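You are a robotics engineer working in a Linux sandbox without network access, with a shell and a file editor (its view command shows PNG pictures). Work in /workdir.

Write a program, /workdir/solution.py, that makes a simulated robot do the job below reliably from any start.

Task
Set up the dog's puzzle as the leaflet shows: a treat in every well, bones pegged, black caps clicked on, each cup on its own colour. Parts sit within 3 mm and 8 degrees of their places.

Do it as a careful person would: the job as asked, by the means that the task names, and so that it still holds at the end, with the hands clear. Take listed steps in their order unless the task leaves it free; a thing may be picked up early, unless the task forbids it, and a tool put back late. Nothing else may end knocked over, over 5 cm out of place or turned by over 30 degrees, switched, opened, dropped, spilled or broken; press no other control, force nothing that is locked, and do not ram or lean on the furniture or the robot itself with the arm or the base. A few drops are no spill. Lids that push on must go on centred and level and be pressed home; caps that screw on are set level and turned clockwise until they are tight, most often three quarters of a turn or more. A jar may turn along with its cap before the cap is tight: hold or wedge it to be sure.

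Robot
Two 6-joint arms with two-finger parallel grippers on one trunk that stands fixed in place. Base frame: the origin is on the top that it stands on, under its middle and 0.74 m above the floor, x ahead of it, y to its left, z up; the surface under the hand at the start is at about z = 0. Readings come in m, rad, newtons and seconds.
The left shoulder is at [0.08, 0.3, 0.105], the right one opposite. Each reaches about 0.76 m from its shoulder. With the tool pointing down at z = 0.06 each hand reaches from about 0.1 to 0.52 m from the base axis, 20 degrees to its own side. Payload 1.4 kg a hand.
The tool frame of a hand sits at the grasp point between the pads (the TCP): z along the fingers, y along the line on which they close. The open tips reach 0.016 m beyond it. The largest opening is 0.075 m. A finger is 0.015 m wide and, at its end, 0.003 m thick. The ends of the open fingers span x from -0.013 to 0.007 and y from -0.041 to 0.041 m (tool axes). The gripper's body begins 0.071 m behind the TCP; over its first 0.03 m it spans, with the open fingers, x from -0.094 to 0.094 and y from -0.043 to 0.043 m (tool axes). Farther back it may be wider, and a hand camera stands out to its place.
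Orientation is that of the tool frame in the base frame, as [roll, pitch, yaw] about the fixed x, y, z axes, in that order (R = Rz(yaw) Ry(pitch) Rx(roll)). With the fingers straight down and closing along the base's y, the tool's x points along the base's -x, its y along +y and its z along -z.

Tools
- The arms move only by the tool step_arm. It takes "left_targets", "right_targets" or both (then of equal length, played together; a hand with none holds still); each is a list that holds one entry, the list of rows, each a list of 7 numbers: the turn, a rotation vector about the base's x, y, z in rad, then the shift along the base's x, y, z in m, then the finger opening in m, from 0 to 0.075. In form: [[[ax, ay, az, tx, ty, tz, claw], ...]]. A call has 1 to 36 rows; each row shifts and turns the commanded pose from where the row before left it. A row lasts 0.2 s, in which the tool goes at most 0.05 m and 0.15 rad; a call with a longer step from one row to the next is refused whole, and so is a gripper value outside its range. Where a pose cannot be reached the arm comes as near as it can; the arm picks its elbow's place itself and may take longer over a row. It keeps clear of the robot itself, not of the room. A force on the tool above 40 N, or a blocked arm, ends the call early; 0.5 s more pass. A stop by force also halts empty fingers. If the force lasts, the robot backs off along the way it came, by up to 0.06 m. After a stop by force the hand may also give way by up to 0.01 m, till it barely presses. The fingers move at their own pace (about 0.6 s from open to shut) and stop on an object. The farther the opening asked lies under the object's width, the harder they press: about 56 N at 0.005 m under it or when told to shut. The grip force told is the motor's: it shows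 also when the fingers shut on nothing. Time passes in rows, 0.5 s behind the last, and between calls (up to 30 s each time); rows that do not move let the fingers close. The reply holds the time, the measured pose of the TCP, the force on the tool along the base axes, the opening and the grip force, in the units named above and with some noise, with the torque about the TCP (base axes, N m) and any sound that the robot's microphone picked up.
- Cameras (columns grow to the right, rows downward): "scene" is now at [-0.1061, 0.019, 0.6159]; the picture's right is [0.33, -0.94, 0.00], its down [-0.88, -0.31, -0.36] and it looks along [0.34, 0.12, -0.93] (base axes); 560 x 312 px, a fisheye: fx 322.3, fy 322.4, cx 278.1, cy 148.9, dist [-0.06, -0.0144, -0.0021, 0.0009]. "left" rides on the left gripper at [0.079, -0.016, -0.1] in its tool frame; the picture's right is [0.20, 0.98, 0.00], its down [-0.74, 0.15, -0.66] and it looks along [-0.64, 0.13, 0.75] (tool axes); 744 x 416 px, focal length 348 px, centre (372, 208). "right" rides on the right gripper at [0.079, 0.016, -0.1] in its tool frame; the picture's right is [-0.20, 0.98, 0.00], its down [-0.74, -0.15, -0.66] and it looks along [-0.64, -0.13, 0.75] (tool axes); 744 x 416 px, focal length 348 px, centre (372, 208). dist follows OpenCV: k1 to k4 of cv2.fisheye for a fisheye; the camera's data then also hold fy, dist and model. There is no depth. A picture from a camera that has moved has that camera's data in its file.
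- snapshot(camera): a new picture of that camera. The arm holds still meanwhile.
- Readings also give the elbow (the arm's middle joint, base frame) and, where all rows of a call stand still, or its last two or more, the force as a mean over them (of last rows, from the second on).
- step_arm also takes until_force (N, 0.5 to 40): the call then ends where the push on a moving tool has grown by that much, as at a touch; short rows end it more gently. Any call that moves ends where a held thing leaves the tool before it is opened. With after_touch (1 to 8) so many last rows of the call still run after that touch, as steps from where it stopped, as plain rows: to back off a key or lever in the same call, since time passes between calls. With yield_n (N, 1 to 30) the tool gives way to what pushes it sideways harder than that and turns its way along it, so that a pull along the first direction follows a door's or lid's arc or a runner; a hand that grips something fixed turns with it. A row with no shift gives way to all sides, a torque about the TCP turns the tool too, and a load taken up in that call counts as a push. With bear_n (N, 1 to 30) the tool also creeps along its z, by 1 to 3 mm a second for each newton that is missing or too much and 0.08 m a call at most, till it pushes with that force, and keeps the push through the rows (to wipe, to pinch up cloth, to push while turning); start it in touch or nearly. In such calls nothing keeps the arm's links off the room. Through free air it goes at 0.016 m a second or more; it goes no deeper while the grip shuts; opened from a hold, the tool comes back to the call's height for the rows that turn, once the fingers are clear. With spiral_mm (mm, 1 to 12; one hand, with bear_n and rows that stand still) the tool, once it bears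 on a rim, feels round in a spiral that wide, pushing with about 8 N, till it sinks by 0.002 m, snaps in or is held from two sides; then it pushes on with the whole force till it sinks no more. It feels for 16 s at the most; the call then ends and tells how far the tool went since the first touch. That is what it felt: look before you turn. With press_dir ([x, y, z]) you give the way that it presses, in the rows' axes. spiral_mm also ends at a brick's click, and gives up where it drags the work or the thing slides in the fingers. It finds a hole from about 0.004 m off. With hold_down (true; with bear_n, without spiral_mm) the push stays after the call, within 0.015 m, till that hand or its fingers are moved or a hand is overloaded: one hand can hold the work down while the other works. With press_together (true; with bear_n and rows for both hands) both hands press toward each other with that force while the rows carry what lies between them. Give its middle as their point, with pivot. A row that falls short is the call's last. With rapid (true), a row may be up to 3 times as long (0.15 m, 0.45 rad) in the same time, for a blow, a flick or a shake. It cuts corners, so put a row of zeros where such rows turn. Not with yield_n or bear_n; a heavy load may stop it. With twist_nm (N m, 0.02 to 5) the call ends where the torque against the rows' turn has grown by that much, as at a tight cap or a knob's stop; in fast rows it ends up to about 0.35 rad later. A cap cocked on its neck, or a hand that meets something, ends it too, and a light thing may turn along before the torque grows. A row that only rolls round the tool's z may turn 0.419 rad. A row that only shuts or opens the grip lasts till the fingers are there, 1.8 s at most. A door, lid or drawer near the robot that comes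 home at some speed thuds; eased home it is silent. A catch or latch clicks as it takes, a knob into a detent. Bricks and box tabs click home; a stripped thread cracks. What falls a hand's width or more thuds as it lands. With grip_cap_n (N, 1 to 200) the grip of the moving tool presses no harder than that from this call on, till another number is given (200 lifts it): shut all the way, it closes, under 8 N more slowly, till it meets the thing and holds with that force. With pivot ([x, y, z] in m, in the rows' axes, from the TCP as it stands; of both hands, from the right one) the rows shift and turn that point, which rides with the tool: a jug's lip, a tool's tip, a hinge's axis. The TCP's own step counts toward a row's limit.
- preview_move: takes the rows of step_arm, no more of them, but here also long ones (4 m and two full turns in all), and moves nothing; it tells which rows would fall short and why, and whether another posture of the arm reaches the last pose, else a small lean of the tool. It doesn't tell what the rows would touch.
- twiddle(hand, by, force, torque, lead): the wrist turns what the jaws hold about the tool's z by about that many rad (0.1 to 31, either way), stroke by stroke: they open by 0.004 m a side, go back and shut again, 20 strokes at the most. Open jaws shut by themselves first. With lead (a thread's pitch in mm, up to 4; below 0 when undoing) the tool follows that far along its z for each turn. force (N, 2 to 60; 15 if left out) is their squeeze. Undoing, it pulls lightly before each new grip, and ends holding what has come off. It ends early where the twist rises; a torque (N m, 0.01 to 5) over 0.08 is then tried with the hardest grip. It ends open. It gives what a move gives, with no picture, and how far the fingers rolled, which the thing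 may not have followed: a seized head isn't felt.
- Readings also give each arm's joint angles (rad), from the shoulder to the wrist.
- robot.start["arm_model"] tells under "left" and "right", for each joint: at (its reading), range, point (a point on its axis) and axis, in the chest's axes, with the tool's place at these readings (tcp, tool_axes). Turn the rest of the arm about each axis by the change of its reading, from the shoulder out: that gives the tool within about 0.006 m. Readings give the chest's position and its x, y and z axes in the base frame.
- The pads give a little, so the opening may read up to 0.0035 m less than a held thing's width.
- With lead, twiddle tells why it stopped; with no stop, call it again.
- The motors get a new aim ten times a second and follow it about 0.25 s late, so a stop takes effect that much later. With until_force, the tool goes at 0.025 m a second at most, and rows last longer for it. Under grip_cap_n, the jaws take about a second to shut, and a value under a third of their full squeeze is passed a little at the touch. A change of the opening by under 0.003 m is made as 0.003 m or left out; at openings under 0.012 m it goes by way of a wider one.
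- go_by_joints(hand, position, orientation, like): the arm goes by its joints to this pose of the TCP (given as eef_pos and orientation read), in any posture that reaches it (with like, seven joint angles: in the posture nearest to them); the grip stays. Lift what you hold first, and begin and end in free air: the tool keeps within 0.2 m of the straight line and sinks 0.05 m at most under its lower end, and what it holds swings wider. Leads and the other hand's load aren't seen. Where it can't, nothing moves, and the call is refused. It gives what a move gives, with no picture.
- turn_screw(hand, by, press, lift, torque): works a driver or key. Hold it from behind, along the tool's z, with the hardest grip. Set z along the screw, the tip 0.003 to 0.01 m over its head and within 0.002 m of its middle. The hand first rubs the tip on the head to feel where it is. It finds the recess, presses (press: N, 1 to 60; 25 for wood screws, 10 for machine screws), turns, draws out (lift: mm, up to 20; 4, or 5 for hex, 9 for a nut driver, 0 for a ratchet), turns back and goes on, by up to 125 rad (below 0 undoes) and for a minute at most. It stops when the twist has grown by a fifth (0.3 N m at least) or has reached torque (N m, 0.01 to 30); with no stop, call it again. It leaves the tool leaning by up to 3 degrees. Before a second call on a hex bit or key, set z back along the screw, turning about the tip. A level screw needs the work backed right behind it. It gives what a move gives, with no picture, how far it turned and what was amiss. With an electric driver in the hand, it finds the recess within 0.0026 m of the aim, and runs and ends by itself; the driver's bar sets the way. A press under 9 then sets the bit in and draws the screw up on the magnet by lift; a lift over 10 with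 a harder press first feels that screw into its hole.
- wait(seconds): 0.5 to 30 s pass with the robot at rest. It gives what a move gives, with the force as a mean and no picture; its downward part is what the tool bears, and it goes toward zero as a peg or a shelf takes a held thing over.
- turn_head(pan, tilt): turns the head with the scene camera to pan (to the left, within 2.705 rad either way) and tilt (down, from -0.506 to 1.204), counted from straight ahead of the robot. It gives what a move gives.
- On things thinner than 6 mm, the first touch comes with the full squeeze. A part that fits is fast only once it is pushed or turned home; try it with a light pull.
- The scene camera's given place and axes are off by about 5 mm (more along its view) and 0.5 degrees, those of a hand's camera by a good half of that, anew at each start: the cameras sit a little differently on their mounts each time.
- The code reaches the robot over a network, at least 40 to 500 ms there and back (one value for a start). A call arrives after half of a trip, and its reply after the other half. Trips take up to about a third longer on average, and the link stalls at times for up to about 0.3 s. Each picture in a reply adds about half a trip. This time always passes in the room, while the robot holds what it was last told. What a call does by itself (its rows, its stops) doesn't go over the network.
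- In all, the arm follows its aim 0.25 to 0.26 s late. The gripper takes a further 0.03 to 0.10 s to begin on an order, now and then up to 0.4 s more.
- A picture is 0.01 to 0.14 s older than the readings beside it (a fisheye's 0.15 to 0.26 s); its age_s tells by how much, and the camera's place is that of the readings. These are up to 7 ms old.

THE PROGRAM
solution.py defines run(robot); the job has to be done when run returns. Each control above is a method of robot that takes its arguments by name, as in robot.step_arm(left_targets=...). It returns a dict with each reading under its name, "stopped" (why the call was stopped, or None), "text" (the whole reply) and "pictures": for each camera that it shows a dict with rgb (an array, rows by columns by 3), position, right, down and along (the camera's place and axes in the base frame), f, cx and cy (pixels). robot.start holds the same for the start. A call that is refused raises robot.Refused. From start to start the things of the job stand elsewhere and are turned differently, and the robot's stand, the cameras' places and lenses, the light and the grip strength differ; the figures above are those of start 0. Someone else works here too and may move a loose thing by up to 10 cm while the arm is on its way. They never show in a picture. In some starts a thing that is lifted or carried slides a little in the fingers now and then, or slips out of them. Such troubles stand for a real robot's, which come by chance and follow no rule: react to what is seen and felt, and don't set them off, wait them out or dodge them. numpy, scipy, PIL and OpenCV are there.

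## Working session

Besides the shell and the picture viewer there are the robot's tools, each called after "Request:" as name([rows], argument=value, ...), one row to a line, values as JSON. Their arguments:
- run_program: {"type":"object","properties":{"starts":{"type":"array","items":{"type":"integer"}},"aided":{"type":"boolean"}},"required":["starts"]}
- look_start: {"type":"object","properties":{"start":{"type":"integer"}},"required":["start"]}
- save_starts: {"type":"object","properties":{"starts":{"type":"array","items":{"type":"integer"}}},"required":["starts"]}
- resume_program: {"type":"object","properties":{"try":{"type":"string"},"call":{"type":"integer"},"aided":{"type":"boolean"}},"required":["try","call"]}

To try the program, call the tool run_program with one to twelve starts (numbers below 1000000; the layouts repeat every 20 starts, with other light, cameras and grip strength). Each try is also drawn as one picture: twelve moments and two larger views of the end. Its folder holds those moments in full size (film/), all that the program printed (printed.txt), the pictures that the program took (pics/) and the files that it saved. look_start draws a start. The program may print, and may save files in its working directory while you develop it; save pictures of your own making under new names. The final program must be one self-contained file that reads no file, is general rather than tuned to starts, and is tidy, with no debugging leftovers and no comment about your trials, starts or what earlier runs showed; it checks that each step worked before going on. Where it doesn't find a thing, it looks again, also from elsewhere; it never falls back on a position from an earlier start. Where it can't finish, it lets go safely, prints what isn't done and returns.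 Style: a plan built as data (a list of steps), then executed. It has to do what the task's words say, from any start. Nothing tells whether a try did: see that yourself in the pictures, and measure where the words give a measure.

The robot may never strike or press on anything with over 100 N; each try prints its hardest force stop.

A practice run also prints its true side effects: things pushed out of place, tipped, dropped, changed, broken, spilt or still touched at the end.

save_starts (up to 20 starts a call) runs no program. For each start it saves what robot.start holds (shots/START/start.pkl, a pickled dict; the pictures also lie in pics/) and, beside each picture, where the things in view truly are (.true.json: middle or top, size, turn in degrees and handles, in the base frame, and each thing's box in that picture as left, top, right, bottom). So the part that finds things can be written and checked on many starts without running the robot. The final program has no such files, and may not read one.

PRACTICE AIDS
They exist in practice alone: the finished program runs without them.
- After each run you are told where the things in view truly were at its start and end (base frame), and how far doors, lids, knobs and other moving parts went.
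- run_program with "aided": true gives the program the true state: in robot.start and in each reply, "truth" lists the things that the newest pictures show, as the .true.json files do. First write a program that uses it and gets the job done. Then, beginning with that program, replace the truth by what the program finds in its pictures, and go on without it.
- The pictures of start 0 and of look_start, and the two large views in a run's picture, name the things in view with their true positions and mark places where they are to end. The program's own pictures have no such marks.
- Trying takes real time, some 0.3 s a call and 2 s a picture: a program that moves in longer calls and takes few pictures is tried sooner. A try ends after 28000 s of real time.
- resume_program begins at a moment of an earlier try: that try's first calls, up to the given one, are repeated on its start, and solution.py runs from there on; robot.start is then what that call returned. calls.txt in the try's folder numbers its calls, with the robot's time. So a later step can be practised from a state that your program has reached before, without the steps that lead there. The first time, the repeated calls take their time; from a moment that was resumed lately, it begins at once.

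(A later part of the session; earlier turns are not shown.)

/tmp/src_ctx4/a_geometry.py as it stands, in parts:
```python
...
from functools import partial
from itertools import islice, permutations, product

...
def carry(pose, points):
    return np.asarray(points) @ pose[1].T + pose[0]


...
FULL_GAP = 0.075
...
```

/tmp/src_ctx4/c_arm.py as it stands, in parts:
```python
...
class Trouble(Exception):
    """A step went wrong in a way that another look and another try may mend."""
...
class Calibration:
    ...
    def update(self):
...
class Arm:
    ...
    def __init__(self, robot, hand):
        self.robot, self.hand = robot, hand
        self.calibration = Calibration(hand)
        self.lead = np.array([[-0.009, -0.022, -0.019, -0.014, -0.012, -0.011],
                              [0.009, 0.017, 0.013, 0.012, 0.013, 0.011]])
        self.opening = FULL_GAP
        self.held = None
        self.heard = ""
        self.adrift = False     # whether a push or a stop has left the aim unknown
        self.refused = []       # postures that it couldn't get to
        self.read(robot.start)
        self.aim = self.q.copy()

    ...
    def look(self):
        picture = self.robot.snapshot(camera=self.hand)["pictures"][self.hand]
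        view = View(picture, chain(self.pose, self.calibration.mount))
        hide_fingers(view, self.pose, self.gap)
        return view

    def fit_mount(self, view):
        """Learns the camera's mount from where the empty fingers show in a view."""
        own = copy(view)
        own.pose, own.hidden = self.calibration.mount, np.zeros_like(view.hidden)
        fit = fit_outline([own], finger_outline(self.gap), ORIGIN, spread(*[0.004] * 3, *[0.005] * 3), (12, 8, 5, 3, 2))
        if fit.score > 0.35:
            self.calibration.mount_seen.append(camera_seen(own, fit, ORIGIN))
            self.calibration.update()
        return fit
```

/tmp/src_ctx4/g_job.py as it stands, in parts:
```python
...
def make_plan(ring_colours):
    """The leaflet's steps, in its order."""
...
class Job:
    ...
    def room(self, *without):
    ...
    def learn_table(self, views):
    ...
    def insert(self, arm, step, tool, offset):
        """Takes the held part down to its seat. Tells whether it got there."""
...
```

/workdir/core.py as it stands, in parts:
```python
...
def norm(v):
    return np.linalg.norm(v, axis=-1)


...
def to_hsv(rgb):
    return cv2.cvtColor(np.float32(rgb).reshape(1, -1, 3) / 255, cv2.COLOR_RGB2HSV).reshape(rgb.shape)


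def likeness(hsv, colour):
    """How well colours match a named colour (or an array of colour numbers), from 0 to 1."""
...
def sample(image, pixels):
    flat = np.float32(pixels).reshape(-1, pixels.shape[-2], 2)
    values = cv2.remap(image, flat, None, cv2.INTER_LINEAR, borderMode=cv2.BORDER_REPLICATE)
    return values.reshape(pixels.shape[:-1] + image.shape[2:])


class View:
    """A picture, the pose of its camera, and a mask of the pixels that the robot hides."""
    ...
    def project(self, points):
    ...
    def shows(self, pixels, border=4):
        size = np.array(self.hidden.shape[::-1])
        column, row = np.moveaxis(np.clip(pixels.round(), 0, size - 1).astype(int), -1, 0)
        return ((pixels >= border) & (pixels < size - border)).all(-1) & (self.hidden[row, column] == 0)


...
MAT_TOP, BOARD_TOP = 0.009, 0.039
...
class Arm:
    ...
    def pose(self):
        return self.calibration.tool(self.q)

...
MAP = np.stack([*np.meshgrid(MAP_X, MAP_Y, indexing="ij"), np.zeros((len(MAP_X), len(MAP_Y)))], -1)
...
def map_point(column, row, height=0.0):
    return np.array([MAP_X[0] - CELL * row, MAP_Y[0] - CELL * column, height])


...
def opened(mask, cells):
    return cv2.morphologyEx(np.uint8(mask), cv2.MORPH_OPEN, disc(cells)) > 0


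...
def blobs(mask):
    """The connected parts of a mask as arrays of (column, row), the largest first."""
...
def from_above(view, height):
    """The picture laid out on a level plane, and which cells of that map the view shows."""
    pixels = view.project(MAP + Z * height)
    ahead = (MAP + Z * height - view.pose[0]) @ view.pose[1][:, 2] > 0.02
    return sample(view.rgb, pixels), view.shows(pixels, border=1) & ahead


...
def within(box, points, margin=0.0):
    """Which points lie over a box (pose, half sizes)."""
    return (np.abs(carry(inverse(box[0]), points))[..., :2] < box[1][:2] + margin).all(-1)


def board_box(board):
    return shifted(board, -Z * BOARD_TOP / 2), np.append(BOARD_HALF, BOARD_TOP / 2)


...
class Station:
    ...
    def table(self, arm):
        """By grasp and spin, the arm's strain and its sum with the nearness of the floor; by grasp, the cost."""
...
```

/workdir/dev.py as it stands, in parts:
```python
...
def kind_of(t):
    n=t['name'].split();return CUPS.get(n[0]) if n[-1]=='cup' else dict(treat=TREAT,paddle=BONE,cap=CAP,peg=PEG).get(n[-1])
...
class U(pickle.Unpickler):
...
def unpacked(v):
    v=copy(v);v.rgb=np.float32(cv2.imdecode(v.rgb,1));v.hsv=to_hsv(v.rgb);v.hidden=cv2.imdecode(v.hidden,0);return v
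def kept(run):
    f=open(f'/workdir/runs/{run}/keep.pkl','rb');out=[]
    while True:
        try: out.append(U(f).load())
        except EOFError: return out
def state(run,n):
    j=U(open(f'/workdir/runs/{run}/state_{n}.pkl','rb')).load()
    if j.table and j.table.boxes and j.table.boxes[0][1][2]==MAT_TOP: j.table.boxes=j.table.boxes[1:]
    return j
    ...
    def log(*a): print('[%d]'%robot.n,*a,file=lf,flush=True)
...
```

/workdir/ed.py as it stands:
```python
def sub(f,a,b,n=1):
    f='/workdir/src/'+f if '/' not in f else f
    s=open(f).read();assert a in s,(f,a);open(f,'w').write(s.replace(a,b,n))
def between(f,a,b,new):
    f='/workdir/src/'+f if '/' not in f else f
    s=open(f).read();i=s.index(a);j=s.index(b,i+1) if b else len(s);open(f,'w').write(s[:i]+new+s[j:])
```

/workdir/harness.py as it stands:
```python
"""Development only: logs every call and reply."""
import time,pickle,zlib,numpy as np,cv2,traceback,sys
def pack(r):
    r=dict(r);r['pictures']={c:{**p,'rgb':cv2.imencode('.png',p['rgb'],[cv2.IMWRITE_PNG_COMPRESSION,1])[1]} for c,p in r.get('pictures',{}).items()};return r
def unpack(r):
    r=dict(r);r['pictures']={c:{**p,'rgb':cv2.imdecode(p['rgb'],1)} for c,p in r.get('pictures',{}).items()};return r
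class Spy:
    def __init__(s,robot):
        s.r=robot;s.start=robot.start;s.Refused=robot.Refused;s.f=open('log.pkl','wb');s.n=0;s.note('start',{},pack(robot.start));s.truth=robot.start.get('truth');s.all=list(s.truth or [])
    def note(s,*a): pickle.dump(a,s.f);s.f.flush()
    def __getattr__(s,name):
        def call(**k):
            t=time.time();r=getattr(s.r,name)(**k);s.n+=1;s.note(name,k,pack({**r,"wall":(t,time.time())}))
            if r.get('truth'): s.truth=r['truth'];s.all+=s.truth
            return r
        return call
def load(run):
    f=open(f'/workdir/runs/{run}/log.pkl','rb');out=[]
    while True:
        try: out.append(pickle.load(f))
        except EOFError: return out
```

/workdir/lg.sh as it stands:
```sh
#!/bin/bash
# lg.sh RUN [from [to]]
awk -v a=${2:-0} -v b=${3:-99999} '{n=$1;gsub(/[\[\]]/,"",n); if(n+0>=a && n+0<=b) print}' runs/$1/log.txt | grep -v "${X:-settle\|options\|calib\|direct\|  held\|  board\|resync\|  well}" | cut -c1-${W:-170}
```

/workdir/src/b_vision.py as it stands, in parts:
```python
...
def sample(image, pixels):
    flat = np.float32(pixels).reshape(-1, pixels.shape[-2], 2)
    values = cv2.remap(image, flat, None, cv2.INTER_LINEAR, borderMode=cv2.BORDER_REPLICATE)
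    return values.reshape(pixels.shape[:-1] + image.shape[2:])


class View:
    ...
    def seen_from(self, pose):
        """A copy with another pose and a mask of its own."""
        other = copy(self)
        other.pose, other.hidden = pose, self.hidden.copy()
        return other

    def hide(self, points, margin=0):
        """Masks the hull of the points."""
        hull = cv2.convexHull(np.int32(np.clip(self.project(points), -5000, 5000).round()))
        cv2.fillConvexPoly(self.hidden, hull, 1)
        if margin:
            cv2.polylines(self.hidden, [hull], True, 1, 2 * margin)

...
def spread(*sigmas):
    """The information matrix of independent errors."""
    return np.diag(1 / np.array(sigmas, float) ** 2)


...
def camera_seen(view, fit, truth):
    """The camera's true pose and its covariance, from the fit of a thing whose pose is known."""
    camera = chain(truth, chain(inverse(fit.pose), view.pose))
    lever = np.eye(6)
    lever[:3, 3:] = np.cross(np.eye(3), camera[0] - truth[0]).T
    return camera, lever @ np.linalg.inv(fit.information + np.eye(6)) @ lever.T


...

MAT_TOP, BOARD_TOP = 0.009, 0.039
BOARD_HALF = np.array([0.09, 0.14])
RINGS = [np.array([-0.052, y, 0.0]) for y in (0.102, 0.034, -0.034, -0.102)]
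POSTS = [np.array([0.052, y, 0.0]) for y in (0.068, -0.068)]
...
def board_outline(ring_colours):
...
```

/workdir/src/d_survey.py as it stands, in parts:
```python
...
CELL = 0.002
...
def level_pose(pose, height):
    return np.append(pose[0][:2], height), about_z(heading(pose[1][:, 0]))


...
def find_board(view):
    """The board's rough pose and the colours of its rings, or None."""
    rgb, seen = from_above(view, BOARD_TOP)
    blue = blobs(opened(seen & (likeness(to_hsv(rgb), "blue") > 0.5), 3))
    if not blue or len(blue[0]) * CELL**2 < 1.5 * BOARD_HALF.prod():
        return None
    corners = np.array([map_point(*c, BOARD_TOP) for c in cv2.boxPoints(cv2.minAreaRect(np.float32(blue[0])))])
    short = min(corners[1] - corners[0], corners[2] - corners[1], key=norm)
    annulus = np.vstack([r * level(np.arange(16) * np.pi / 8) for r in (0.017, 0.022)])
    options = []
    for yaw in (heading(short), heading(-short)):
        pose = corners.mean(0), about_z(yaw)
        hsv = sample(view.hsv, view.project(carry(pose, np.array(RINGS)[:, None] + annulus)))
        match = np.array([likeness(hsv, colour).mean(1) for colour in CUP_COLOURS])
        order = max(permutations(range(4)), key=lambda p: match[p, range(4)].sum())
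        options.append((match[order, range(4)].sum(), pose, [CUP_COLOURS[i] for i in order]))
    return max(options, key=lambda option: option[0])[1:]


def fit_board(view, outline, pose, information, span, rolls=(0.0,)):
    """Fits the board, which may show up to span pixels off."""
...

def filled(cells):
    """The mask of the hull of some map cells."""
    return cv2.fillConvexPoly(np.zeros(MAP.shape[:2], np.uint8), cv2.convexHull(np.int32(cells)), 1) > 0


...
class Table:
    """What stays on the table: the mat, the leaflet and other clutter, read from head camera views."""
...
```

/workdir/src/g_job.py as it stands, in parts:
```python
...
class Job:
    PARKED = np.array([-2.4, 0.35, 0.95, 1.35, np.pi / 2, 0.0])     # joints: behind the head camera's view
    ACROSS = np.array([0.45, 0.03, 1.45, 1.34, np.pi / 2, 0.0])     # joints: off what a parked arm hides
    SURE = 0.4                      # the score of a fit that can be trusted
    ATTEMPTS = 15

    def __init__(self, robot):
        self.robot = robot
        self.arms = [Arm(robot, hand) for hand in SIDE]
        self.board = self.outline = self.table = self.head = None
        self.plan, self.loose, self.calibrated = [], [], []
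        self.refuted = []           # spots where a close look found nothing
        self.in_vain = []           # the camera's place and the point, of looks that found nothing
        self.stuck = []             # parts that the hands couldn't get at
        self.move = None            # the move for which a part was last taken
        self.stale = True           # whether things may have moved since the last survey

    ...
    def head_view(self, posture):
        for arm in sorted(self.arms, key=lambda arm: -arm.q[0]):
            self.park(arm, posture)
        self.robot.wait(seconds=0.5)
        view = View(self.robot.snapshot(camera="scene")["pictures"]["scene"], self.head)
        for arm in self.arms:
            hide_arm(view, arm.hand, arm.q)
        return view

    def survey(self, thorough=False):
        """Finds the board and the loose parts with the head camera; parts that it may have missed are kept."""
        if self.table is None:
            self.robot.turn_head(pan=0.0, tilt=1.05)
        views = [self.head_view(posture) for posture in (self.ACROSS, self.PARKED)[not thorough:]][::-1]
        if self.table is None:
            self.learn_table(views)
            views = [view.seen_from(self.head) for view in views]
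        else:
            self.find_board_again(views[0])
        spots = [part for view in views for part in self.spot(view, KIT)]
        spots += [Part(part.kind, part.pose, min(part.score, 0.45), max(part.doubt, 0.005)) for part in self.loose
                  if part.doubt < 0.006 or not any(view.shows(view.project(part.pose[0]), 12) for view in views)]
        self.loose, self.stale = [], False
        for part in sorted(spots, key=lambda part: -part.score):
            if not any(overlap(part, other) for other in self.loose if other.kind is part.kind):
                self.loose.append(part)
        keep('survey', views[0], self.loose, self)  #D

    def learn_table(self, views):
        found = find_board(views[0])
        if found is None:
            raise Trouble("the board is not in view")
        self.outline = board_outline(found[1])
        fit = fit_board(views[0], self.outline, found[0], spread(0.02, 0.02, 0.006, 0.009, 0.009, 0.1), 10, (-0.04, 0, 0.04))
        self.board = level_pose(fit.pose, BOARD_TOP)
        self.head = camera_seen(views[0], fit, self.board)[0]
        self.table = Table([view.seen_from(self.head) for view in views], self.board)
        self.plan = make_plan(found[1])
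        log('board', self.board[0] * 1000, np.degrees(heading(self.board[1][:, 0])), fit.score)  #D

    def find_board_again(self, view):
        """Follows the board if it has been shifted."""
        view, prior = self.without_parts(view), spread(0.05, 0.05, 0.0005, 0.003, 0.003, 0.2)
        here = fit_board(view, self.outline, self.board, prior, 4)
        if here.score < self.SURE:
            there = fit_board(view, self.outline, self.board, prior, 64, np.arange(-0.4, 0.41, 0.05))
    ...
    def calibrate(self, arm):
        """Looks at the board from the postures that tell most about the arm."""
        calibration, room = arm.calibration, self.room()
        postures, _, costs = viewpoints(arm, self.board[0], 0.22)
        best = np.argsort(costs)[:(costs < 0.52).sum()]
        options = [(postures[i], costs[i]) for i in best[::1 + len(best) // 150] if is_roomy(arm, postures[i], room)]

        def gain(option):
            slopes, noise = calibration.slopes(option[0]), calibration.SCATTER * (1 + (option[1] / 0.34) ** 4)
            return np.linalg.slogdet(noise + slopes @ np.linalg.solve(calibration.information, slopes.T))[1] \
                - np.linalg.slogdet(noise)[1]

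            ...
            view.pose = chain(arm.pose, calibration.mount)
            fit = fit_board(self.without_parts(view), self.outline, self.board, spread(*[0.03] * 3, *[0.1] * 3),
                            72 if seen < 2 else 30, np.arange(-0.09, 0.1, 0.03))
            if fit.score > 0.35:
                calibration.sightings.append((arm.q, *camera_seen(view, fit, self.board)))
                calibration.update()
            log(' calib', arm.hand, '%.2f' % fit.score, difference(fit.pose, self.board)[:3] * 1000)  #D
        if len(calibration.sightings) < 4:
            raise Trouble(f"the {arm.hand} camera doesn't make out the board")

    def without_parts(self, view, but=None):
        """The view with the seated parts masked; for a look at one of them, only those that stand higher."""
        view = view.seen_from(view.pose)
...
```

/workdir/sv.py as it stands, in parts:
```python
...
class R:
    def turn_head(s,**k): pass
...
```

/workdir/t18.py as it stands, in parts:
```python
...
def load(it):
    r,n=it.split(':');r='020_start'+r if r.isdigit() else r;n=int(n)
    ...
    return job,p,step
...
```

View /workdir/v/b.png

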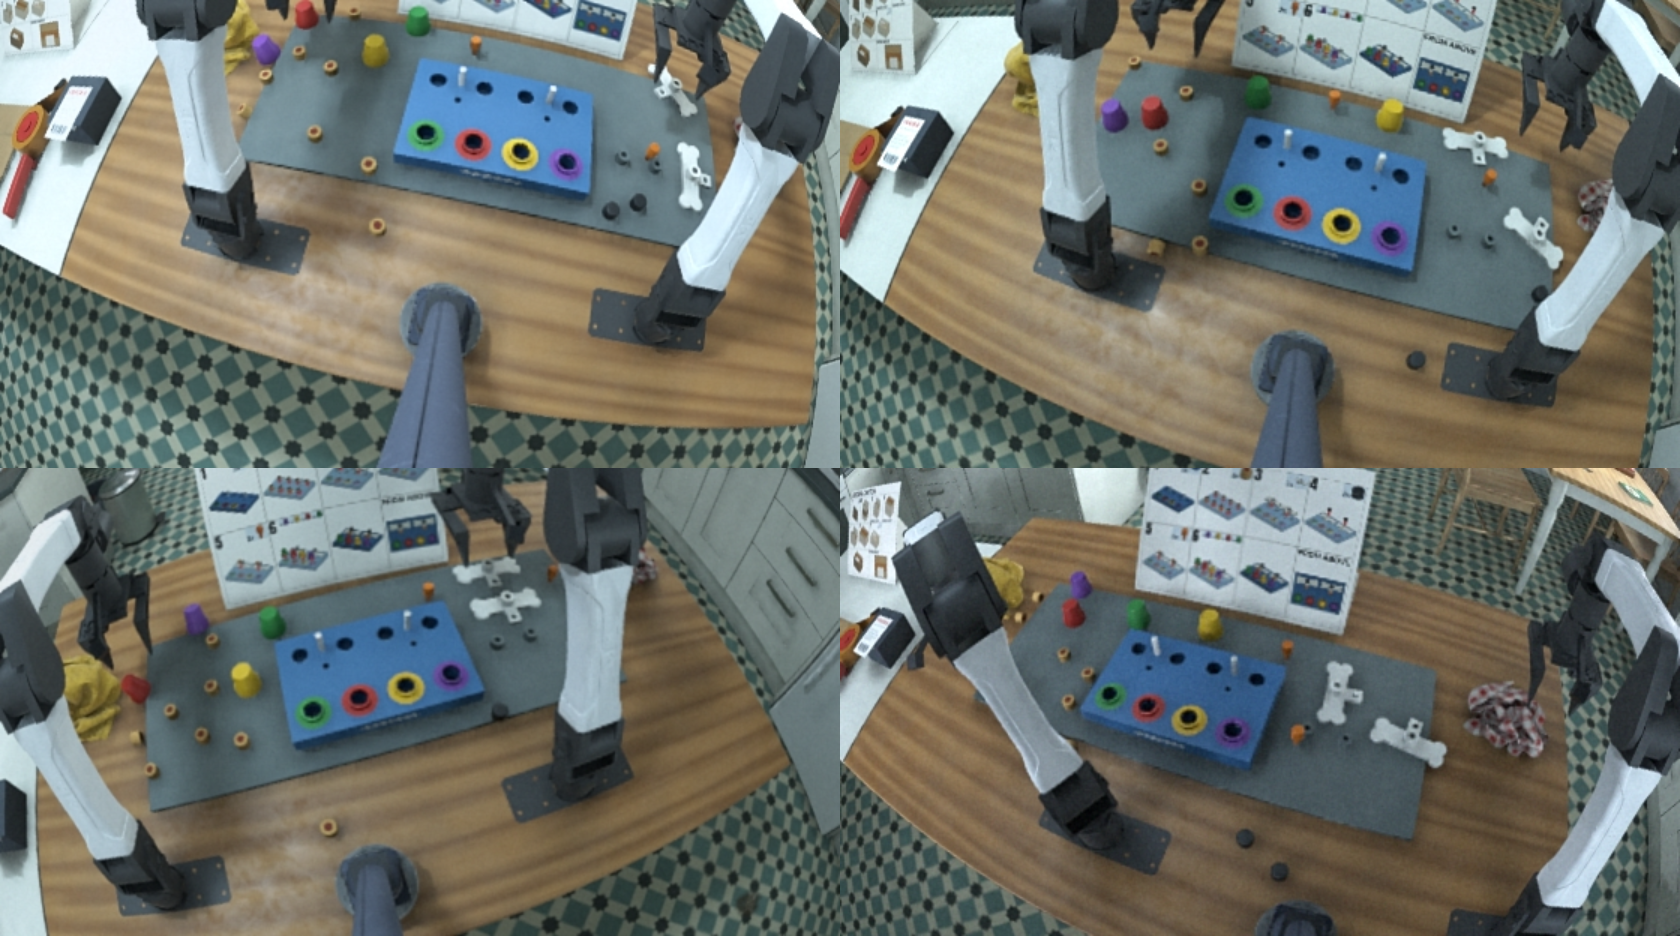

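```bash
cd /workdir; cat > t28.py <<'E'
from dev import *
import sys
out=[]
for n in [*range(20),*range(100,180)]:
    s=pickle.load(open(f'shots/{n}/start.pkl','rb'))
    v=View(s['pictures']['scene'])
    T=json.load(open(f'shots/{n}/pics/000_scene.true.json'))
    if n==0: print([ (t['name'],t.get('centre')) for t in T if kind_of(t) is None])
    b=[t for t in T if 'board' in t['name'] or 'puzzle' in t['name']][0]
    c=np.array(b['centre'])
    rgb,seen=from_above(v,BOARD_TOP)
    hsv=to_hsv(rgb)
    blue=blobs(opened(seen&(likeness(hsv,'blue')>.5),3))
    r=cv2.minAreaRect(np.float32(blue[0]))
    d=norm((MAP-c)[...,:2])
    onb=hsv[(d<0.03)&seen]
    rgb,seen=from_above(v,MAT_TOP);hsv=to_hsv(rgb)
    m=seen&(d>0.16)&(d<0.22)&(np.abs(MAP[...,0]-c[0])<0.07)&(likeness(hsv,'wood')<.5)
    out.append((np.median(hsv[m,1]),n,np.int32(sorted(r[1]))*2,np.median(onb,0),np.median(hsv[m],0),np.median(rgb[m],0)))
np.set_printoptions(precision=2)
out.sort(key=lambda o:-o[0])
for o in out[:14]+out[-8:]: print(*o[1:])
print(np.percentile([o[3] for o in out],[0,5,50,95,100],axis=0))
E
python3 t28.py
```

```text
Traceback (most recent call last):
  File "/workdir/t28.py", line 8, in <module>
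    if n==0: print([ (t['name'],t.get('centre')) for t in T if kind_of(t) is None])
                                                               ~~~~~~~^^^
  File "/workdir/dev.py", line 9, in kind_of
    n=t['name'].split();return CUPS.get(n[0]) if n[-1]=='cup' else dict(treat=TREAT,paddle=BONE,cap=CAP,peg=PEG).get(n[-1])
      ~^^^^^^^^
TypeError: string indices must be integers, not 'str'
```

```bash
cd /workdir; sed -i "s/    if n==0: print.*/    T=T if isinstance(T,list) else T['things']\n    if n==0: print([ (t['name'],t.get('centre')) for t in T if kind_of(t) is None])/" t28.py; python3 t28.py
```

```text
[]
142 [210 296] [139.17   0.5    0.29] [195.42   0.57   0.43] [ 81.2  101.13 101.9 ]
125 [198 284] [132.83   0.32   0.34] [210.2    0.55   0.6 ] [ 73.71 111.28 151.91]
105 [202 288] [135.63   0.51   0.28] [209.44   0.55   0.6 ] [ 74.63 115.55 153.77]
2 [202 288] [131.91   0.55   0.33] [183.04   0.55   0.45] [ 81.95 104.76 102.51]
102 [196 282] [126.74   0.37   0.29] [175.48   0.54   0.42] [72.2  81.   73.82]
5 [202 286] [126.21   0.51   0.31] [207.69   0.54   0.47] [ 63.36  97.1  118.87]
122 [202 290] [132.42   0.54   0.27] [169.16   0.53   0.41] [76.46 99.04 94.45]
145 [196 280] [125.38   0.49   0.31] [205.48   0.51   0.57] [ 76.74 116.66 144.38]
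162 [200 286] [133.31   0.52   0.45] [155.99   0.47   0.52] [102.71 121.43 110.06]
15 [208 294] [140.67   0.44   0.45] [209.16   0.4    0.47] [ 78.15 103.79 118.26]
115 [188 280] [113.33   0.44   0.42] [208.03   0.38   0.46] [ 80.43  98.74 106.54]
175 [202 274] [127.92   0.52   0.54] [200.89   0.36   0.48] [ 79.04 113.11 116.09]
165 [194 282] [118.69   0.3    0.33] [202.03   0.36   0.45] [ 81.67 112.99 104.84]
155 [202 280] [126.87   0.49   0.38] [204.19   0.28   0.37] [63.49 86.14 91.35]
17 [196 286] [119.58   0.51   0.27] [117.71   0.08   0.41] [ 94.92 102.5   95.76]
177 [196 288] [122.67   0.51   0.3 ] [125.7    0.08   0.47] [108.61 118.11 111.16]
178 [202 288] [118.19   0.46   0.4 ] [97.69  0.08  0.51] [112.15 118.61 111.85]
116 [198 286] [116.31   0.45   0.54] [137.91   0.08   0.5 ] [115.32 122.42 116.4 ]
149 [200 286] [122.15   0.47   0.42] [145.79   0.08   0.33] [76.52 81.65 81.42]
151 [204 290] [130.95   0.5    0.39] [198.26   0.08   0.47] [ 86.83  94.94 119.28]
111 [200 284] [127.82   0.39   0.36] [115.81   0.07   0.48] [102.08 108.7  118.7 ]
157 [202 288] [120.82   0.48   0.4 ] [82.45  0.06  0.42] [102.79 105.15 101.16]
[[ 80.75   0.14   0.25]
 [114.31   0.34   0.28]
 [127.4    0.49   0.41]
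 [136.79   0.55   0.54]
 [141.83   0.6    0.66]]
```

```bash
cd /workdir; cat > t28.py <<'E'
from dev import *
import sys
out=[]
for n in [*range(20),*range(100,180)]:
    s=pickle.load(open(f'shots/{n}/start.pkl','rb'))
    v=View(s['pictures']['scene'])
    rgb,seen=from_above(v,BOARD_TOP)
    hsv=to_hsv(rgb)
    blue=blobs(opened(seen&(likeness(hsv,'blue')>.5)&(hsv[...,1]>.42),3))
    c=map_point(*cv2.minAreaRect(np.float32(blue[0]))[0])
    blue=blobs(opened(seen&(likeness(hsv,'blue')>.5),3))
    r=cv2.minAreaRect(np.float32(blue[0]))
    d=norm((MAP-c)[...,:2])
    onb=hsv[(d<0.03)&seen]
    rgb,seen=from_above(v,MAT_TOP);hsv=to_hsv(rgb)
    m=seen&(d>0.19)&(d<0.26)&(np.abs(MAP[...,0]-c[0])<0.07)&(likeness(hsv,'wood')<.5)
    out.append((np.median(hsv[m,1]),n,np.int32(sorted(r[1]))*2,np.median(onb,0),np.median(hsv[m],0),np.median(rgb[m],0)))
np.set_printoptions(precision=2)
out.sort(key=lambda o:-o[0])
for o in out[:14]+out[-4:]: print(*o[1:])
print(np.percentile([o[3] for o in out],[0,5,50,95,100],axis=0))
print(np.percentile([np.log(o[5]/o[5][1]) for o in out],[0,5,50,95,100],axis=0))
E
python3 t28.py
```

```text
174 [256 384] [209.95   0.6    0.71] [192.48   0.23   0.46] [ 90.9  112.27 117.94]
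139 [294 438] [210.07   0.59   0.64] [191.97   0.22   0.39] [77.93 94.5  96.62]
147 [288 546] [210.15   0.57   0.82] [193.78   0.22   0.44] [ 88.73 107.24 112.35]
166 [300 444] [212.53   0.61   0.55] [197.8    0.21   0.37] [75.49 89.6  94.74]
159 [232 296] [208.45   0.57   0.68] [185.01   0.19   0.42] [ 89.03 106.37 103.42]
106 [220 304] [210.39   0.56   0.7 ] [189.45   0.18   0.47] [ 97.97 115.72 118.73]
15 [208 294] [211.83   0.62   0.59] [197.04   0.18   0.47] [ 96.47 112.74 119.14]
142 [210 296] [211.45   0.57   0.64] [194.8    0.18   0.34] [72.99 83.24 86.99]
148 [234 312] [210.71   0.58   0.68] [190.79   0.18   0.36] [75.84 89.35 92.02]
9 [236 296] [210.06   0.58   0.64] [184.48   0.17   0.36] [75.6  89.72 86.91]
136 [234 292] [208.93   0.61   0.59] [183.98   0.17   0.32] [69.53 81.99 81.99]
152 [206 292] [210.36   0.56   0.61] [186.47   0.16   0.32] [69.79 80.97 82.26]
137 [232 298] [209.64   0.58   0.68] [183.55   0.16   0.38] [80.82 94.58 94.47]
110 [220 306] [210.21   0.59   0.59] [192.3    0.16   0.46] [101.54 112.94 114.74]
133 [196 288] [209.9    0.55   0.6 ] [133.66   0.06   0.48] [112.11 120.97 118.38]
170 [200 290] [209.27   0.52   0.5 ] [64.04  0.06  0.53] [135.58 133.64 103.43]
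169 [172 282] [210.95   0.53   0.58] [121.64   0.05   0.31] [76.43 80.1  75.85]
128 [202 288] [211.39   0.48   0.77] [174.24   0.05   0.41] [ 99.47 104.75 104.28]
[[204.25   0.44   0.49]
 [205.14   0.47   0.52]
 [208.96   0.53   0.61]
 [211.39   0.59   0.77]
 [213.32   0.62   0.82]]
[[-0.21  0.   -0.26]
 [-0.17  0.   -0.12]
 [-0.1   0.   -0.03]
 [-0.    0.    0.03]
 [ 0.03  0.    0.06]]
```

```bash
cd /workdir; cat > t29.py <<'E'
from dev import *
import glob
np.set_printoptions(precision=2)
for r in sorted(glob.glob('runs/021_*')):
    r=r[5:];S=sorted(int(f.split('_')[-1][:-4]) for f in glob.glob(f'runs/{r}/state_*.pkl'))
    j=state(r,S[0])
    from harness import load,unpack
    L=load(r);res={}
    pts=MAP[::5,::5]+Z*MAT_TOP
    pts=pts[within(j.table.mat,pts,-0.015)&~within(board_box(j.board),pts,0.03)]
    K=kept(r)
    for tag,n,v,th,tr,b in K:
        if tag not in('survey','inspect','board'): continue
        cam=L[n][1].get('camera') if L[n][0]=='snapshot' else None
        if cam is None or len(res.get(cam,[]))>=25: continue
        v=unpacked(v);px=v.project(pts);ok=v.shows(px)&((pts-v.pose[0])@v.pose[1][:,2]>0.05)
        if ok.sum()<60: continue
        rgb=sample(v.rgb,px[ok][None])[0];g=to_hsv(rgb)[:,1]<0.35
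        if g.sum()<50: continue
        res.setdefault(cam,[]).append([*np.median(np.log(rgb[g]/rgb[g][:,1:2]),0)[[0,2]],np.median(rgb[g][:,1])/255])
    print(r,*[f'{c} {np.median(x,0)} sd {np.std(x,0)}' for c,x in sorted(res.items())],flush=True)
E
timeout 570 python3 t29.py
```

```text
021_start21 left [-0.13 -0.01  0.44] sd [0.01 0.01 0.04] right [-0.09 -0.02  0.46] sd [0.   0.01 0.03] scene [-0.11 -0.05  0.42] sd [0. 0. 0.]
021_start23 left [-0.1  -0.01  0.5 ] sd [0.   0.   0.05] right [-0.07 -0.03  0.52] sd [0.   0.   0.03] scene [-0.13  0.02  0.52] sd [0. 0. 0.]
021_start25 left [-0.09 -0.04  0.44] sd [0.   0.01 0.04] right [-0.09 -0.06  0.43] sd [0.   0.01 0.03] scene [-0.07 -0.03  0.5 ] sd [0. 0. 0.]
021_start26 left [-0.12 -0.02  0.51] sd [0.01 0.01 0.05] scene [-0.13 -0.01  0.46] sd [0. 0. 0.]
021_start29 left [-0.08 -0.08  0.33] sd [0.   0.01 0.02] right [-0.1  -0.09  0.37] sd [0.   0.01 0.02] scene [-0.1  -0.11  0.37] sd [0.   0.   0.01]
021_start30 left [-0.05 -0.07  0.39] sd [0.04 0.03 0.02] right [-0.03 -0.06  0.42] sd [0.04 0.02 0.08] scene [-0.09 -0.07  0.33] sd [0.01 0.   0.  ]
021_start31 left [-0.06 -0.09  0.39] sd [0.02 0.01 0.03] right [-0.11 -0.07  0.41] sd [0.01 0.01 0.03] scene [-0.07 -0.08  0.44] sd [0. 0. 0.]
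021_start33 left [-0.11  0.    0.42] sd [0.01 0.   0.03] right [-0.14 -0.01  0.4 ] sd [0.01 0.01 0.04] scene [-0.08 -0.02  0.47] sd [0. 0. 0.]
021_start34 left [-0.05 -0.08  0.45] sd [0.01 0.01 0.03] right [-0.11 -0.1   0.48] sd [0.01 0.01 0.03] scene [-0.12 -0.05  0.5 ] sd [0.   0.   0.01]
021_start35 left [-0.2   0.02  0.41] sd [0. 0. 0.] right [-0.17 -0.01  0.38] sd [0.   0.01 0.04] scene [-0.16 -0.01  0.43] sd [0. 0. 0.]
021_start38 left [-0.12 -0.01  0.5 ] sd [0.01 0.01 0.07] right [-0.12 -0.01  0.61] sd [0.   0.   0.04] scene [-0.14 -0.02  0.5 ] sd [0. 0. 0.]
021_start39 left [-0.09 -0.02  0.46] sd [0.   0.   0.03] right [-0.11 -0.02  0.46] sd [0.   0.   0.03] scene [-0.07 -0.04  0.42] sd [0. 0. 0.]
```

```bash
cd /workdir; cp -r src /tmp/src_ctx5; cat > /tmp/e.py <<'E'
import sys;sys.path.insert(0,'/workdir')
from ed import *
sub('b_vision.py','''    def hide(self, points, margin=0):''','''    def balanced(self, gains):
        """A copy with the colour channels scaled."""
        other = self.seen_from(self.pose)
        other.rgb = self.rgb * np.float32(gains)
        other.hsv = to_hsv(other.rgb)
        return other

    def hide(self, points, margin=0):''')
between('d_survey.py','''    rgb, seen = from_above(view, BOARD_TOP)
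    blue =''','''    short = min(''','''    rgb, seen = from_above(view, BOARD_TOP)
    hsv = to_hsv(rgb)
    blue = seen & (likeness(hsv, "blue") > 0.5)
    patches = [cv2.minAreaRect(np.float32(cells)) for saturation in (0.25, 0.32, 0.39, 0.46)
               for cells in blobs(opened(blue & (hsv[..., 1] > saturation), 3))[:1]]
    misfits = [norm(np.sort(size) * CELL - 2 * BOARD_HALF) for _, size, _ in patches]
    if min(misfits, default=np.inf) > 0.06:
        return None
    corners = np.array([map_point(*c, BOARD_TOP) for c in cv2.boxPoints(patches[np.argmin(misfits)])])
''')
sub('d_survey.py','''def filled(cells):''','''def white_balance(views, board):
    """The gains by which a camera shows the mat beside the board in its own grey."""
    beside = np.array(list(product(np.arange(-0.08, 0.12, 0.01), np.arange(-0.3, 0.3, 0.01), [MAT_TOP - BOARD_TOP])))
    beside = carry(board, beside[np.abs(beside[:, 1]) > BOARD_HALF[1] + 0.03])
    rgb = np.vstack([sample(view.rgb, pixels)[view.shows(pixels)] for view in views for pixels in [view.project(beside)]])
    rgb = rgb[rgb.min(1) > 0.65 * rgb.max(1)]
    return np.clip(MAT_GREY / np.median(rgb / rgb[:, 1:2], 0), 0.85, 1.18) if len(rgb) > 50 else 1.0


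def filled(cells):''')
sub('b_vision.py','''MAT_TOP, BOARD_TOP = 0.009, 0.039
''','''MAT_TOP, BOARD_TOP = 0.009, 0.039
MAT_GREY = np.array([0.9, 1.0, 0.97])
''')
sub('b_vision.py','''    flat = np.float32(pixels).reshape(-1, pixels.shape[-2], 2)
''','''    flat = np.float32(pixels).reshape(-1, pixels.shape[-2], 2)
''')
sub('c_arm.py','''        self.opening = FULL_GAP
        self.held''','''        self.opening = FULL_GAP
        self.gains = 1.0        # the camera's white balance
        self.held''')
sub('c_arm.py','''self.calibration.mount))
        hide_fingers''','''self.calibration.mount)).balanced(self.gains)
        hide_fingers''')
sub('g_job.py','''        self.plan, self.loose, self.calibrated = [], [], []
''','''        self.gains = 1.0            # the head camera's white balance
        self.gazes = cycle(self.GAZES)
        self.plan, self.loose, self.calibrated = [], [], []
''')
sub('g_job.py','''    SURE = 0.4 ''','''    GAZES = ((0.0, 1.05), (0.45, 1.05), (-0.45, 1.05), (0.0, 0.8))  # the head's pan and tilt, till it finds the board
    SURE = 0.4 ''')
sub('g_job.py','''["scene"], self.head)
''','''["scene"], self.head).balanced(self.gains)
''')
sub('g_job.py','''            self.robot.turn_head(pan=0.0, tilt=1.05)
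''','''            pan, tilt = next(self.gazes)
            self.robot.turn_head(pan=pan, tilt=tilt)
''')
sub('g_job.py','''            self.learn_table(views)
            views = [view.seen_from(self.head) for view in views]
''','''            views = self.learn_table(views)
''')
between('g_job.py','''    def learn_table(''','''        log('board',''','''    def learn_table(self, views):
        """Finds the board, the mat and the clutter. Gives the views with the camera's pose and colours put right."""
        found = find_board(views[0])
        if found is None:
            raise Trouble("the board is not in view")
        pose, ring_colours = found
        self.outline = board_outline(ring_colours)
        fit = fit_board(views[0], self.outline, pose, spread(0.02, 0.02, 0.006, 0.009, 0.009, 0.1), 10, (-0.04, 0, 0.04))
        if fit.score < 0.5:
            raise Trouble("the board is not clearly seen")
        self.board = level_pose(fit.pose, BOARD_TOP)
        self.head = camera_seen(views[0], fit, self.board)[0]
        self.gains = white_balance(views, self.board)
        views = [view.seen_from(self.head).balanced(self.gains) for view in views]
        self.table = Table(views, self.board)
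        self.plan = make_plan(ring_colours)
''')
sub('g_job.py','''fit.score)  #D

    def find_board_again''','''fit.score, self.gains * 100)  #D
        return views

    def find_board_again''')
sub('g_job.py','''        calibration, room = arm.calibration, self.room()
''','''        calibration, room, views = arm.calibration, self.room(), []
''')
sub('g_job.py','''                calibration.update()
            log(' calib''','''                calibration.update()
                views.append(view.seen_from(calibration.sightings[-1][1]))
            log(' calib''')
sub('g_job.py','''doesn't make out the board")
''','''doesn't make out the board")
        arm.gains = white_balance(views, self.board)
        log(' gains', arm.hand, arm.gains * 100)  #D
''')
sub('a_geometry.py','import islice,','import cycle, islice,')
E
python3 /tmp/e.py; ./build.sh; cat t24.py; python3 t24.py '021_*' cup | tail -80
```

```text
"""t24.py glob kind: true miss of the held part at the last look before each insertion, and how it went"""
from dev import *
import glob,re
for f in sorted(glob.glob('/workdir/runs/%s/log.txt'%sys.argv[1])):
    run=f.split('/')[-2];K=kept(run);lines=open(f).read().split('\n')
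    S=sorted(int(x.split('_')[-1][:-4]) for x in glob.glob(f'runs/{run}/state_*.pkl'));job=state(run,S[0])
    b=job.board[0];B=(np.array([.306 if b[0]>.28 else .256,min((-.03,.27,-.23,-.28,.02,.07,-.08),key=lambda y:abs(y-b[1])),.039]),np.eye(3))
    cur=None;first=False
    for i,l in enumerate(lines):
        m=re.match(r'\[(\d+)\] +(.*)',l)
        if not m: continue
        n,t=int(m[1]),m[2]
        if t.startswith('=='): cur=[s for s in job.plan if s.name==t[3:].split(' cpu')[0]][0]
        elif t.startswith('take'): hand=t.split()[1];grasp=t.split()[3]
        elif t.startswith('miss'): first=True;nl=n;miss=t[5:]
        elif t.startswith('short') and first and sys.argv[2] in cur.name:
            first=False;k=[k for k in K if k[0]=='held' and k[1]==nl][0];p=k[3][0];T=[x for x in k[4] if kind_of(x) is p.kind]
            if not T: continue
            x=min(T,key=lambda x:norm(p.pose[0]-x['centre']));v=k[2];bd=[q for q in K if q[0]=='board' and q[1]==nl][0][3][0][1]
            e=np.array(x['centre'])-carry(B,cur.seat);est=carry(inverse(bd),p.pose[0])-cur.seat
            then=[y for y in lines[i:i+4] if 'then' in y][:1];a=np.array(then[0][then[0].rindex('[')+1:-1].split(),float) if then else np.zeros(3)
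            eye=v.pose[0]-p.pose[0]
            print(run[4:],n,cur.name[:6],hand[0],grasp,'true',(e*1000).round(),'t%d'%x['tilt'],'est',(est*1000).round(1),'m'+miss,'eye az %d el %d'%(np.degrees(heading(eye)),np.degrees(np.arcsin(unit(eye)[2]))),'then',a,'FAIL'*int(a[2]>4.5))
start21 383 purple l 38 true [ 0. -1.  9.] t1 est [-0.4 -0.4 10.3] m0.7 eye az 126 el 44 then [ 2.1 -4.4  4.4] 
start21 393 purple l 38 true [0. 1. 4.] t4 est [-0.5  1.6  6. ] m0.6 eye az 125 el 35 then [-0.2  1.5  1.2] 
start21 415 yellow l 37 true [0. 0. 9.] t1 est [-0.2  0.1  9.8] m0.3 eye az 127 el 47 then [ 0.3 -1.3  0.3] 
start21 434 red cu l 38 true [ 1. -0.  9.] t1 est [ 0.6 -0.1  9.9] m0.6 eye az 127 el 43 then [ 2.6 -3.3  7. ] FAIL
start21 446 red cu l 38 true [ 1. -1. 10.] t5 est [ 0.4 -0.2 11.1] m0.5 eye az 127 el 41 then [-0.6  0.8  1.4] 
start21 466 green  l 38 true [-1.  0. 10.] t2 est [-0.9 -0.2  9.6] m0.9 eye az 142 el 41 then [-0.7 -1.2 -0.2] 
start25 398 purple l 38 true [-1.  1.  8.] t7 est [-1.1  1.5  8.4] m0.3 eye az 129 el 41 then [-0.4  0.9 -0.3] 
start25 416 yellow l 38 true [0. 0. 9.] t2 est [ 0.   0.4 10.6] m0.5 eye az 130 el 41 then [ 1.8 -3.   7.3] FAIL
start25 424 yellow l 38 true [ 1. -1.  8.] t3 est [-0.  -0.2  9.6] m0.1 eye az 128 el 39 then [ 0.3 -0.6  2. ] 
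start25 448 red cu l 36 true [ 0. -0. 11.] t2 est [ 0.3 -0.3 11.1] m0.5 eye az 131 el 51 then [ 0.7 -0.9  0.2] 
start25 470 green  l 36 true [-1.  1. 12.] t1 est [-0.1 -0.3 10.1] m0.2 eye az 147 el 52 then [ 0.6 -1.1 -1.5] 
start26 444 purple l 39 true [-1. -0. 11.] t1 est [ 0.2 -0.2  9.8] m0.2 eye az 160 el 38 then [ 0.9 -0.4 -0.8] 
start26 465 yellow l 36 true [ 0. -1. 10.] t2 est [-0.2 -0.8 10.5] m0.6 eye az 175 el 49 then [-0.2 -0.9  0.8] 
start26 485 red cu l 36 true [-1. -0. 10.] t1 est [-0.4 -0.4 10.3] m0.7 eye az -169 el 48 then [0.7 0.  0.5] 
start26 502 green  l 36 true [ 0.  0. 10.] t2 est [ 0.2  0.4 10.1] m0.4 eye az -138 el 50 then [0.3 0.4 0.3] 
start29 396 purple l 38 true [1. 0. 9.] t2 est [ 0.5  0.3 10.5] m0.7 eye az 126 el 40 then [0.3 0.4 1.3] 
start29 419 yellow l 37 true [0. 0. 9.] t3 est [-0.5 -0.3  9.5] m0.7 eye az 127 el 45 then [-0.5 -0.5  0.2] 
start29 441 red cu l 37 true [ 0. -0.  9.] t1 est [ 0.1  0.5 10.6] m0.5 eye az 128 el 46 then [0.2 0.2 1.1] 
start29 462 green  l 38 true [1. 0. 9.] t2 est [ 0.4  0.4 10.2] m0.7 eye az 142 el 41 then [ 1.9 -1.2  9.1] FAIL
start29 474 green  l 38 true [ 0.  0. 11.] t2 est [-0.5  0.2 11.7] m0.2 eye az 142 el 39 then [-0.2 -1.   0.3] 
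start30 403 purple r 39 true [ 1.  0. 10.] t1 est [ 0.1  1.  11.4] m1.0 eye az 139 el 40 then [-0.   0.8  1.9] 
start30 423 yellow r 37 true [0. 1. 9.] t2 est [0.2 1.  9.9] m1.0 eye az -175 el 46 then [-0.3  1.   1.2] 
start30 448 red cu r 38 true [ 0. -1. 10.] t1 est [-0.4 -0.7 10.3] m0.9 eye az -160 el 43 then [0.4 0.1 0.6] 
start30 468 green  r 38 true [ 0.  1. 11.] t1 est [-0.2  0.5 11.2] m0.5 eye az -144 el 42 then [-0.   0.6  0.6] 
start31 403 purple r 37 true [ 0.  1. 11.] t2 est [-0.2  0.7 11.7] m0.7 eye az 155 el 44 then [-0.7  1.2  1.3] 
start31 423 yellow r 37 true [1. 0. 9.] t1 est [ 0.8 -0.3 10.4] m0.8 eye az 170 el 46 then [-0.4 -0.5  1.5] 
start31 445 red cu l 40 true [0. 0. 8.] t2 est [0.5 0.1 8.1] m0.7 eye az 113 el 32 then [-0.1  0.7  0.3] 
start31 470 green  r 37 true [ 0.  0. 10.] t2 est [ 0.2 -0.  10.8] m0.2 eye az -159 el 45 then [ 0.3 -0.2  0.6] 
start33 452 purple r 38 true [-0.  0. 11.] t2 est [-0.2 -0.1 11.2] m0.1 eye az -173 el 41 then [0.1 0.  1.4] 
start33 471 yellow r 36 true [-0.  0. 10.] t2 est [ 0.3 -0.5 10.4] m0.7 eye az 124 el 49 then [ 2.  -1.5  8.1] FAIL
start33 480 yellow r 36 true [-0.  0.  9.] t1 est [0.3 0.4 9.8] m0.4 eye az 125 el 47 then [0.4 0.6 3. ] 
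start33 507 red cu l 41 true [-0.  0. 11.] t1 est [-0.4  0.5 11.4] m0.6 eye az 110 el 29 then [-0.4  0.9  0.9] 
start33 529 green  r 37 true [-0.  0. 10.] t1 est [-0.2 -0.4 10.6] m0.5 eye az -157 el 45 then [ 0.3 -0.6  0.9] 
start34 397 purple l 36 true [ 1. -0.  8.] t1 est [0.7 0.5 8.7] m1.0 eye az 113 el 50 then [ 0.3 -0.1  0.1] 
start34 427 yellow r 38 true [1. 0. 9.] t2 est [ 0.3 -0.1 10.2] m0.4 eye az -127 el 41 then [2.2 3.7 7.3] FAIL
start34 436 yellow r 38 true [1. 1. 9.] t2 est [ 0.3  0.3 10.5] m0.8 eye az -127 el 37 then [3.7 6.2 6.6] FAIL
start34 448 yellow r 38 true [-0.  1.  9.] t0 est [-0.2 -0.1  9.9] m0.3 eye az -126 el 27 then [3.1 5.8 8.2] FAIL
start34 457 yellow r 38 true [1. 1. 8.] t1 est [0.7 0.3 9.6] m0.8 eye az -126 el 23 then [3.5 5.7 8.5] FAIL
start34 494 yellow r 36 true [-0.  0. 10.] t1 est [0.3 0.3 9.8] m0.4 eye az -128 el 50 then [ 1.1  0.8 -0.1] 
start34 522 red cu l 36 true [-0. -0.  9.] t2 est [ 0.3  0.4 10.1] m0.5 eye az 130 el 50 then [ 2.6 -4.1  7. ] FAIL
start34 532 red cu l 36 true [ 1. -0.  7.] t1 est [0.  0.4 8.9] m0.8 eye az 129 el 44 then [0.1 0.  1.2] 
start34 552 green  l 36 true [-0. -1.  9.] t1 est [-0.4 -0.3 10.5] m0.4 eye az 129 el 50 then [ 2.3 -4.5  6.1] FAIL
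start34 559 green  l 36 true [ 1. -1. 11.] t4 est [ 0.  -0.2 11.4] m0.4 eye az 129 el 46 then [-0.5 -0.9  1.7] 
start35 403 purple r 38 true [-0.  0. 10.] t1 est [ 0.5  0.1 10.4] m0.6 eye az 112 el 41 then [ 0.9 -0.1  0.1] 
start35 423 yellow r 38 true [-0.  0. 10.] t1 est [-0.3  0.3 10.4] m0.5 eye az 126 el 42 then [-0.3  0.3  0.8] 
start35 447 red cu r 37 true [-0.  0. 10.] t2 est [-0.2 -0.2 10.5] m0.4 eye az 156 el 47 then [ 0.1 -0.2  1.7] 
start35 468 green  r 36 true [-0.  0. 11.] t2 est [ 0.3 -0.1 10.8] m0.5 eye az -144 el 50 then [1.9 1.3 8.3] FAIL
start35 475 green  r 36 true [-0.  0. 11.] t1 est [ 0.6  0.  10.7] m0.5 eye az -143 el 49 then [2.6 1.8 7.6] FAIL
start35 482 green  r 36 true [-0.  1. 10.] t2 est [0.5 0.4 9.9] m0.6 eye az -143 el 47 then [2.6 2.2 7.4] FAIL
start35 494 green  r 36 true [-0.  0. 11.] t2 est [ 0.4  0.3 10.8] m0.4 eye az -143 el 44 then [2.7 3.  7. ] FAIL
start35 527 green  r 35 true [-0.  0. 11.] t2 est [ 0.3 -0.2 10.7] m0.5 eye az -143 el 55 then [ 0.5 -0.   1.8] 
start38 460 purple l 37 true [ 0. -0.  9.] t1 est [-0.7  0.5 10.4] m0.8 eye az 128 el 45 then [ 2.7 -4.8  6.6] FAIL
start38 469 purple l 37 true [ 1. -1.  9.] t5 est [0.4 0.5 9.9] m0.7 eye az 127 el 42 then [0.4 0.2 2.1] 
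start38 488 yellow l 36 true [ 0. -0. 11.] t1 est [-0.5 -0.4 11.2] m0.6 eye az 144 el 50 then [-0.5 -1.3 -0. ] 
start38 512 red cu l 37 true [ 1. -0. 10.] t2 est [ 0.5  0.3 10.7] m0.7 eye az 143 el 44 then [ 4.1 -3.   6.8] FAIL
start38 526 red cu l 37 true [ 2. -1.  9.] t5 est [ 0.9  0.  11. ] m0.8 eye az 143 el 43 then [0.7 0.  3.3] 
start38 544 green  l 37 true [0. 0. 9.] t1 est [-0.3  0.1  9.6] m0.4 eye az 158 el 46 then [ 0.3 -0.3  1.3] 
start39 355 purple l 41 true [ 0. -1. 11.] t0 est [ 0.5 -1.3 10.4] m1.6 eye az 127 el 29 then [ 0.5 -1.  -0.8] 
start39 381 yellow l 37 true [ 1.  0. 10.] t2 est [ 0.9 -0.2 10.6] m1.0 eye az 131 el 45 then [0.4 0.9 0.4] 
start39 406 red cu l 33 true [1. 1. 6.] t1 est [1.1 1.4 5.3] m0.9 eye az -131 el 66 then [ 2.5  0.9 -1.2] 
start39 427 green  l 37 true [1. 0. 9.] t1 est [ 0.4  0.7 10.5] m0.7 eye az 132 el 45 then [0.3 0.1 0.5] 
```

```bash
cd /workdir; for k in bone cap peg; do python3 t24.py '021_*' $k > /tmp/$k.txt; echo $k $(wc -l < /tmp/$k.txt); awk -F'then' '{s=$2; gsub(/[\[\]]/,"",s); split(s,a," "); if (a[3]>12 || (a[3]>7 && $0 ~ /cap/)) print}' /tmp/$k.txt; done; ./lg.sh 021_start26 305 316; X=zzz ./lg.sh 021_start26 305 316 | grep held
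```

```text
bone 26
start38 269 bone 2 r 74 true [-9. -0. 37.] t0 est [ 0.7 -0.8 38.9] m0.9 eye az -157 el 46 then [ 2.6  0.4 37. ] FAIL
start38 277 bone 2 r 74 true [-11.   1.  40.] t13 est [-1.  -0.5 39.4] m0.2 eye az -158 el 46 then [ 1.   1.2 26. ] FAIL
start38 287 bone 2 r 74 true [-10.   3.  40.] t13 est [ 0.2  0.8 39.4] m0.9 eye az -158 el 46 then [ 1.   1.2 26.3] FAIL
start38 298 bone 2 r 74 true [-10.   2.  40.] t12 est [ 0.4 -0.5 39.3] m0.5 eye az -158 el 46 then [ 1.4  0.8 26. ] FAIL
cap 14
peg 29
start26 364 peg 1 l 35 true [-1.  0. 23.] t6 est [-0.5  0.5 22.2] m0.5 eye az -166 el 62 then [ 0.8  0.8 16.8] FAIL
start26 373 peg 1 l 35 true [-2.  0. 24.] t4 est [-0.6 -0.2 22.5] m0.5 eye az -168 el 60 then [-0.1  0.6 15.8] FAIL
start26 407 peg 2 l 36 true [-2.  0. 23.] t4 est [-0.6  0.4 22.5] m0.4 eye az -170 el 53 then [ 0.1  0.4 16.7] FAIL
start33 348 peg 1 r 35 true [-1.  0. 23.] t5 est [-0.1 -0.4 22.2] m1.0 eye az 167 el 59 then [ 0.9  0.4 16.3] FAIL
[305]   grip gap 22.7 in hand [-2.9  1.1 13.7] 33.7
[307]     truth-found [278.2 296.   21.9] tilt 0
[309]   seated bone 2 0.73 279 [0.5 0.4 2.2] [0.6 0.2 0.1]
[309]     truth-found [ 5.8  0.6 -2.7] tilt 0 yaw -0.2
[309]   miss 2.4
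[312]   seated bone 2 0.71 343 [0.4 1.  1.8] [-0.1  0.  -0. ]
[312]     truth-found [ 5.5  0.9 -1.9] tilt 0 yaw 0.0
[312] !! cap 2: the cap has swung in the fingers
[314]     truth-found [-83.8 141.6  11. ] tilt 0
[307]   held 0.89 [ 1.   0.1 -1.4] [0.8 7.4 0.5]
[309]   held 0.71 [ 0.2 -0.1 -0.3] [ 0.7 -0.   0.3]
[312]   held 0.83 [-1.8 -0.1 -0.6] [  0.4 -25.4   0.3]
[314]   held 0.62 [ 0.4  0.  -0.5] [-0.4 -0.4 -0.8]
```

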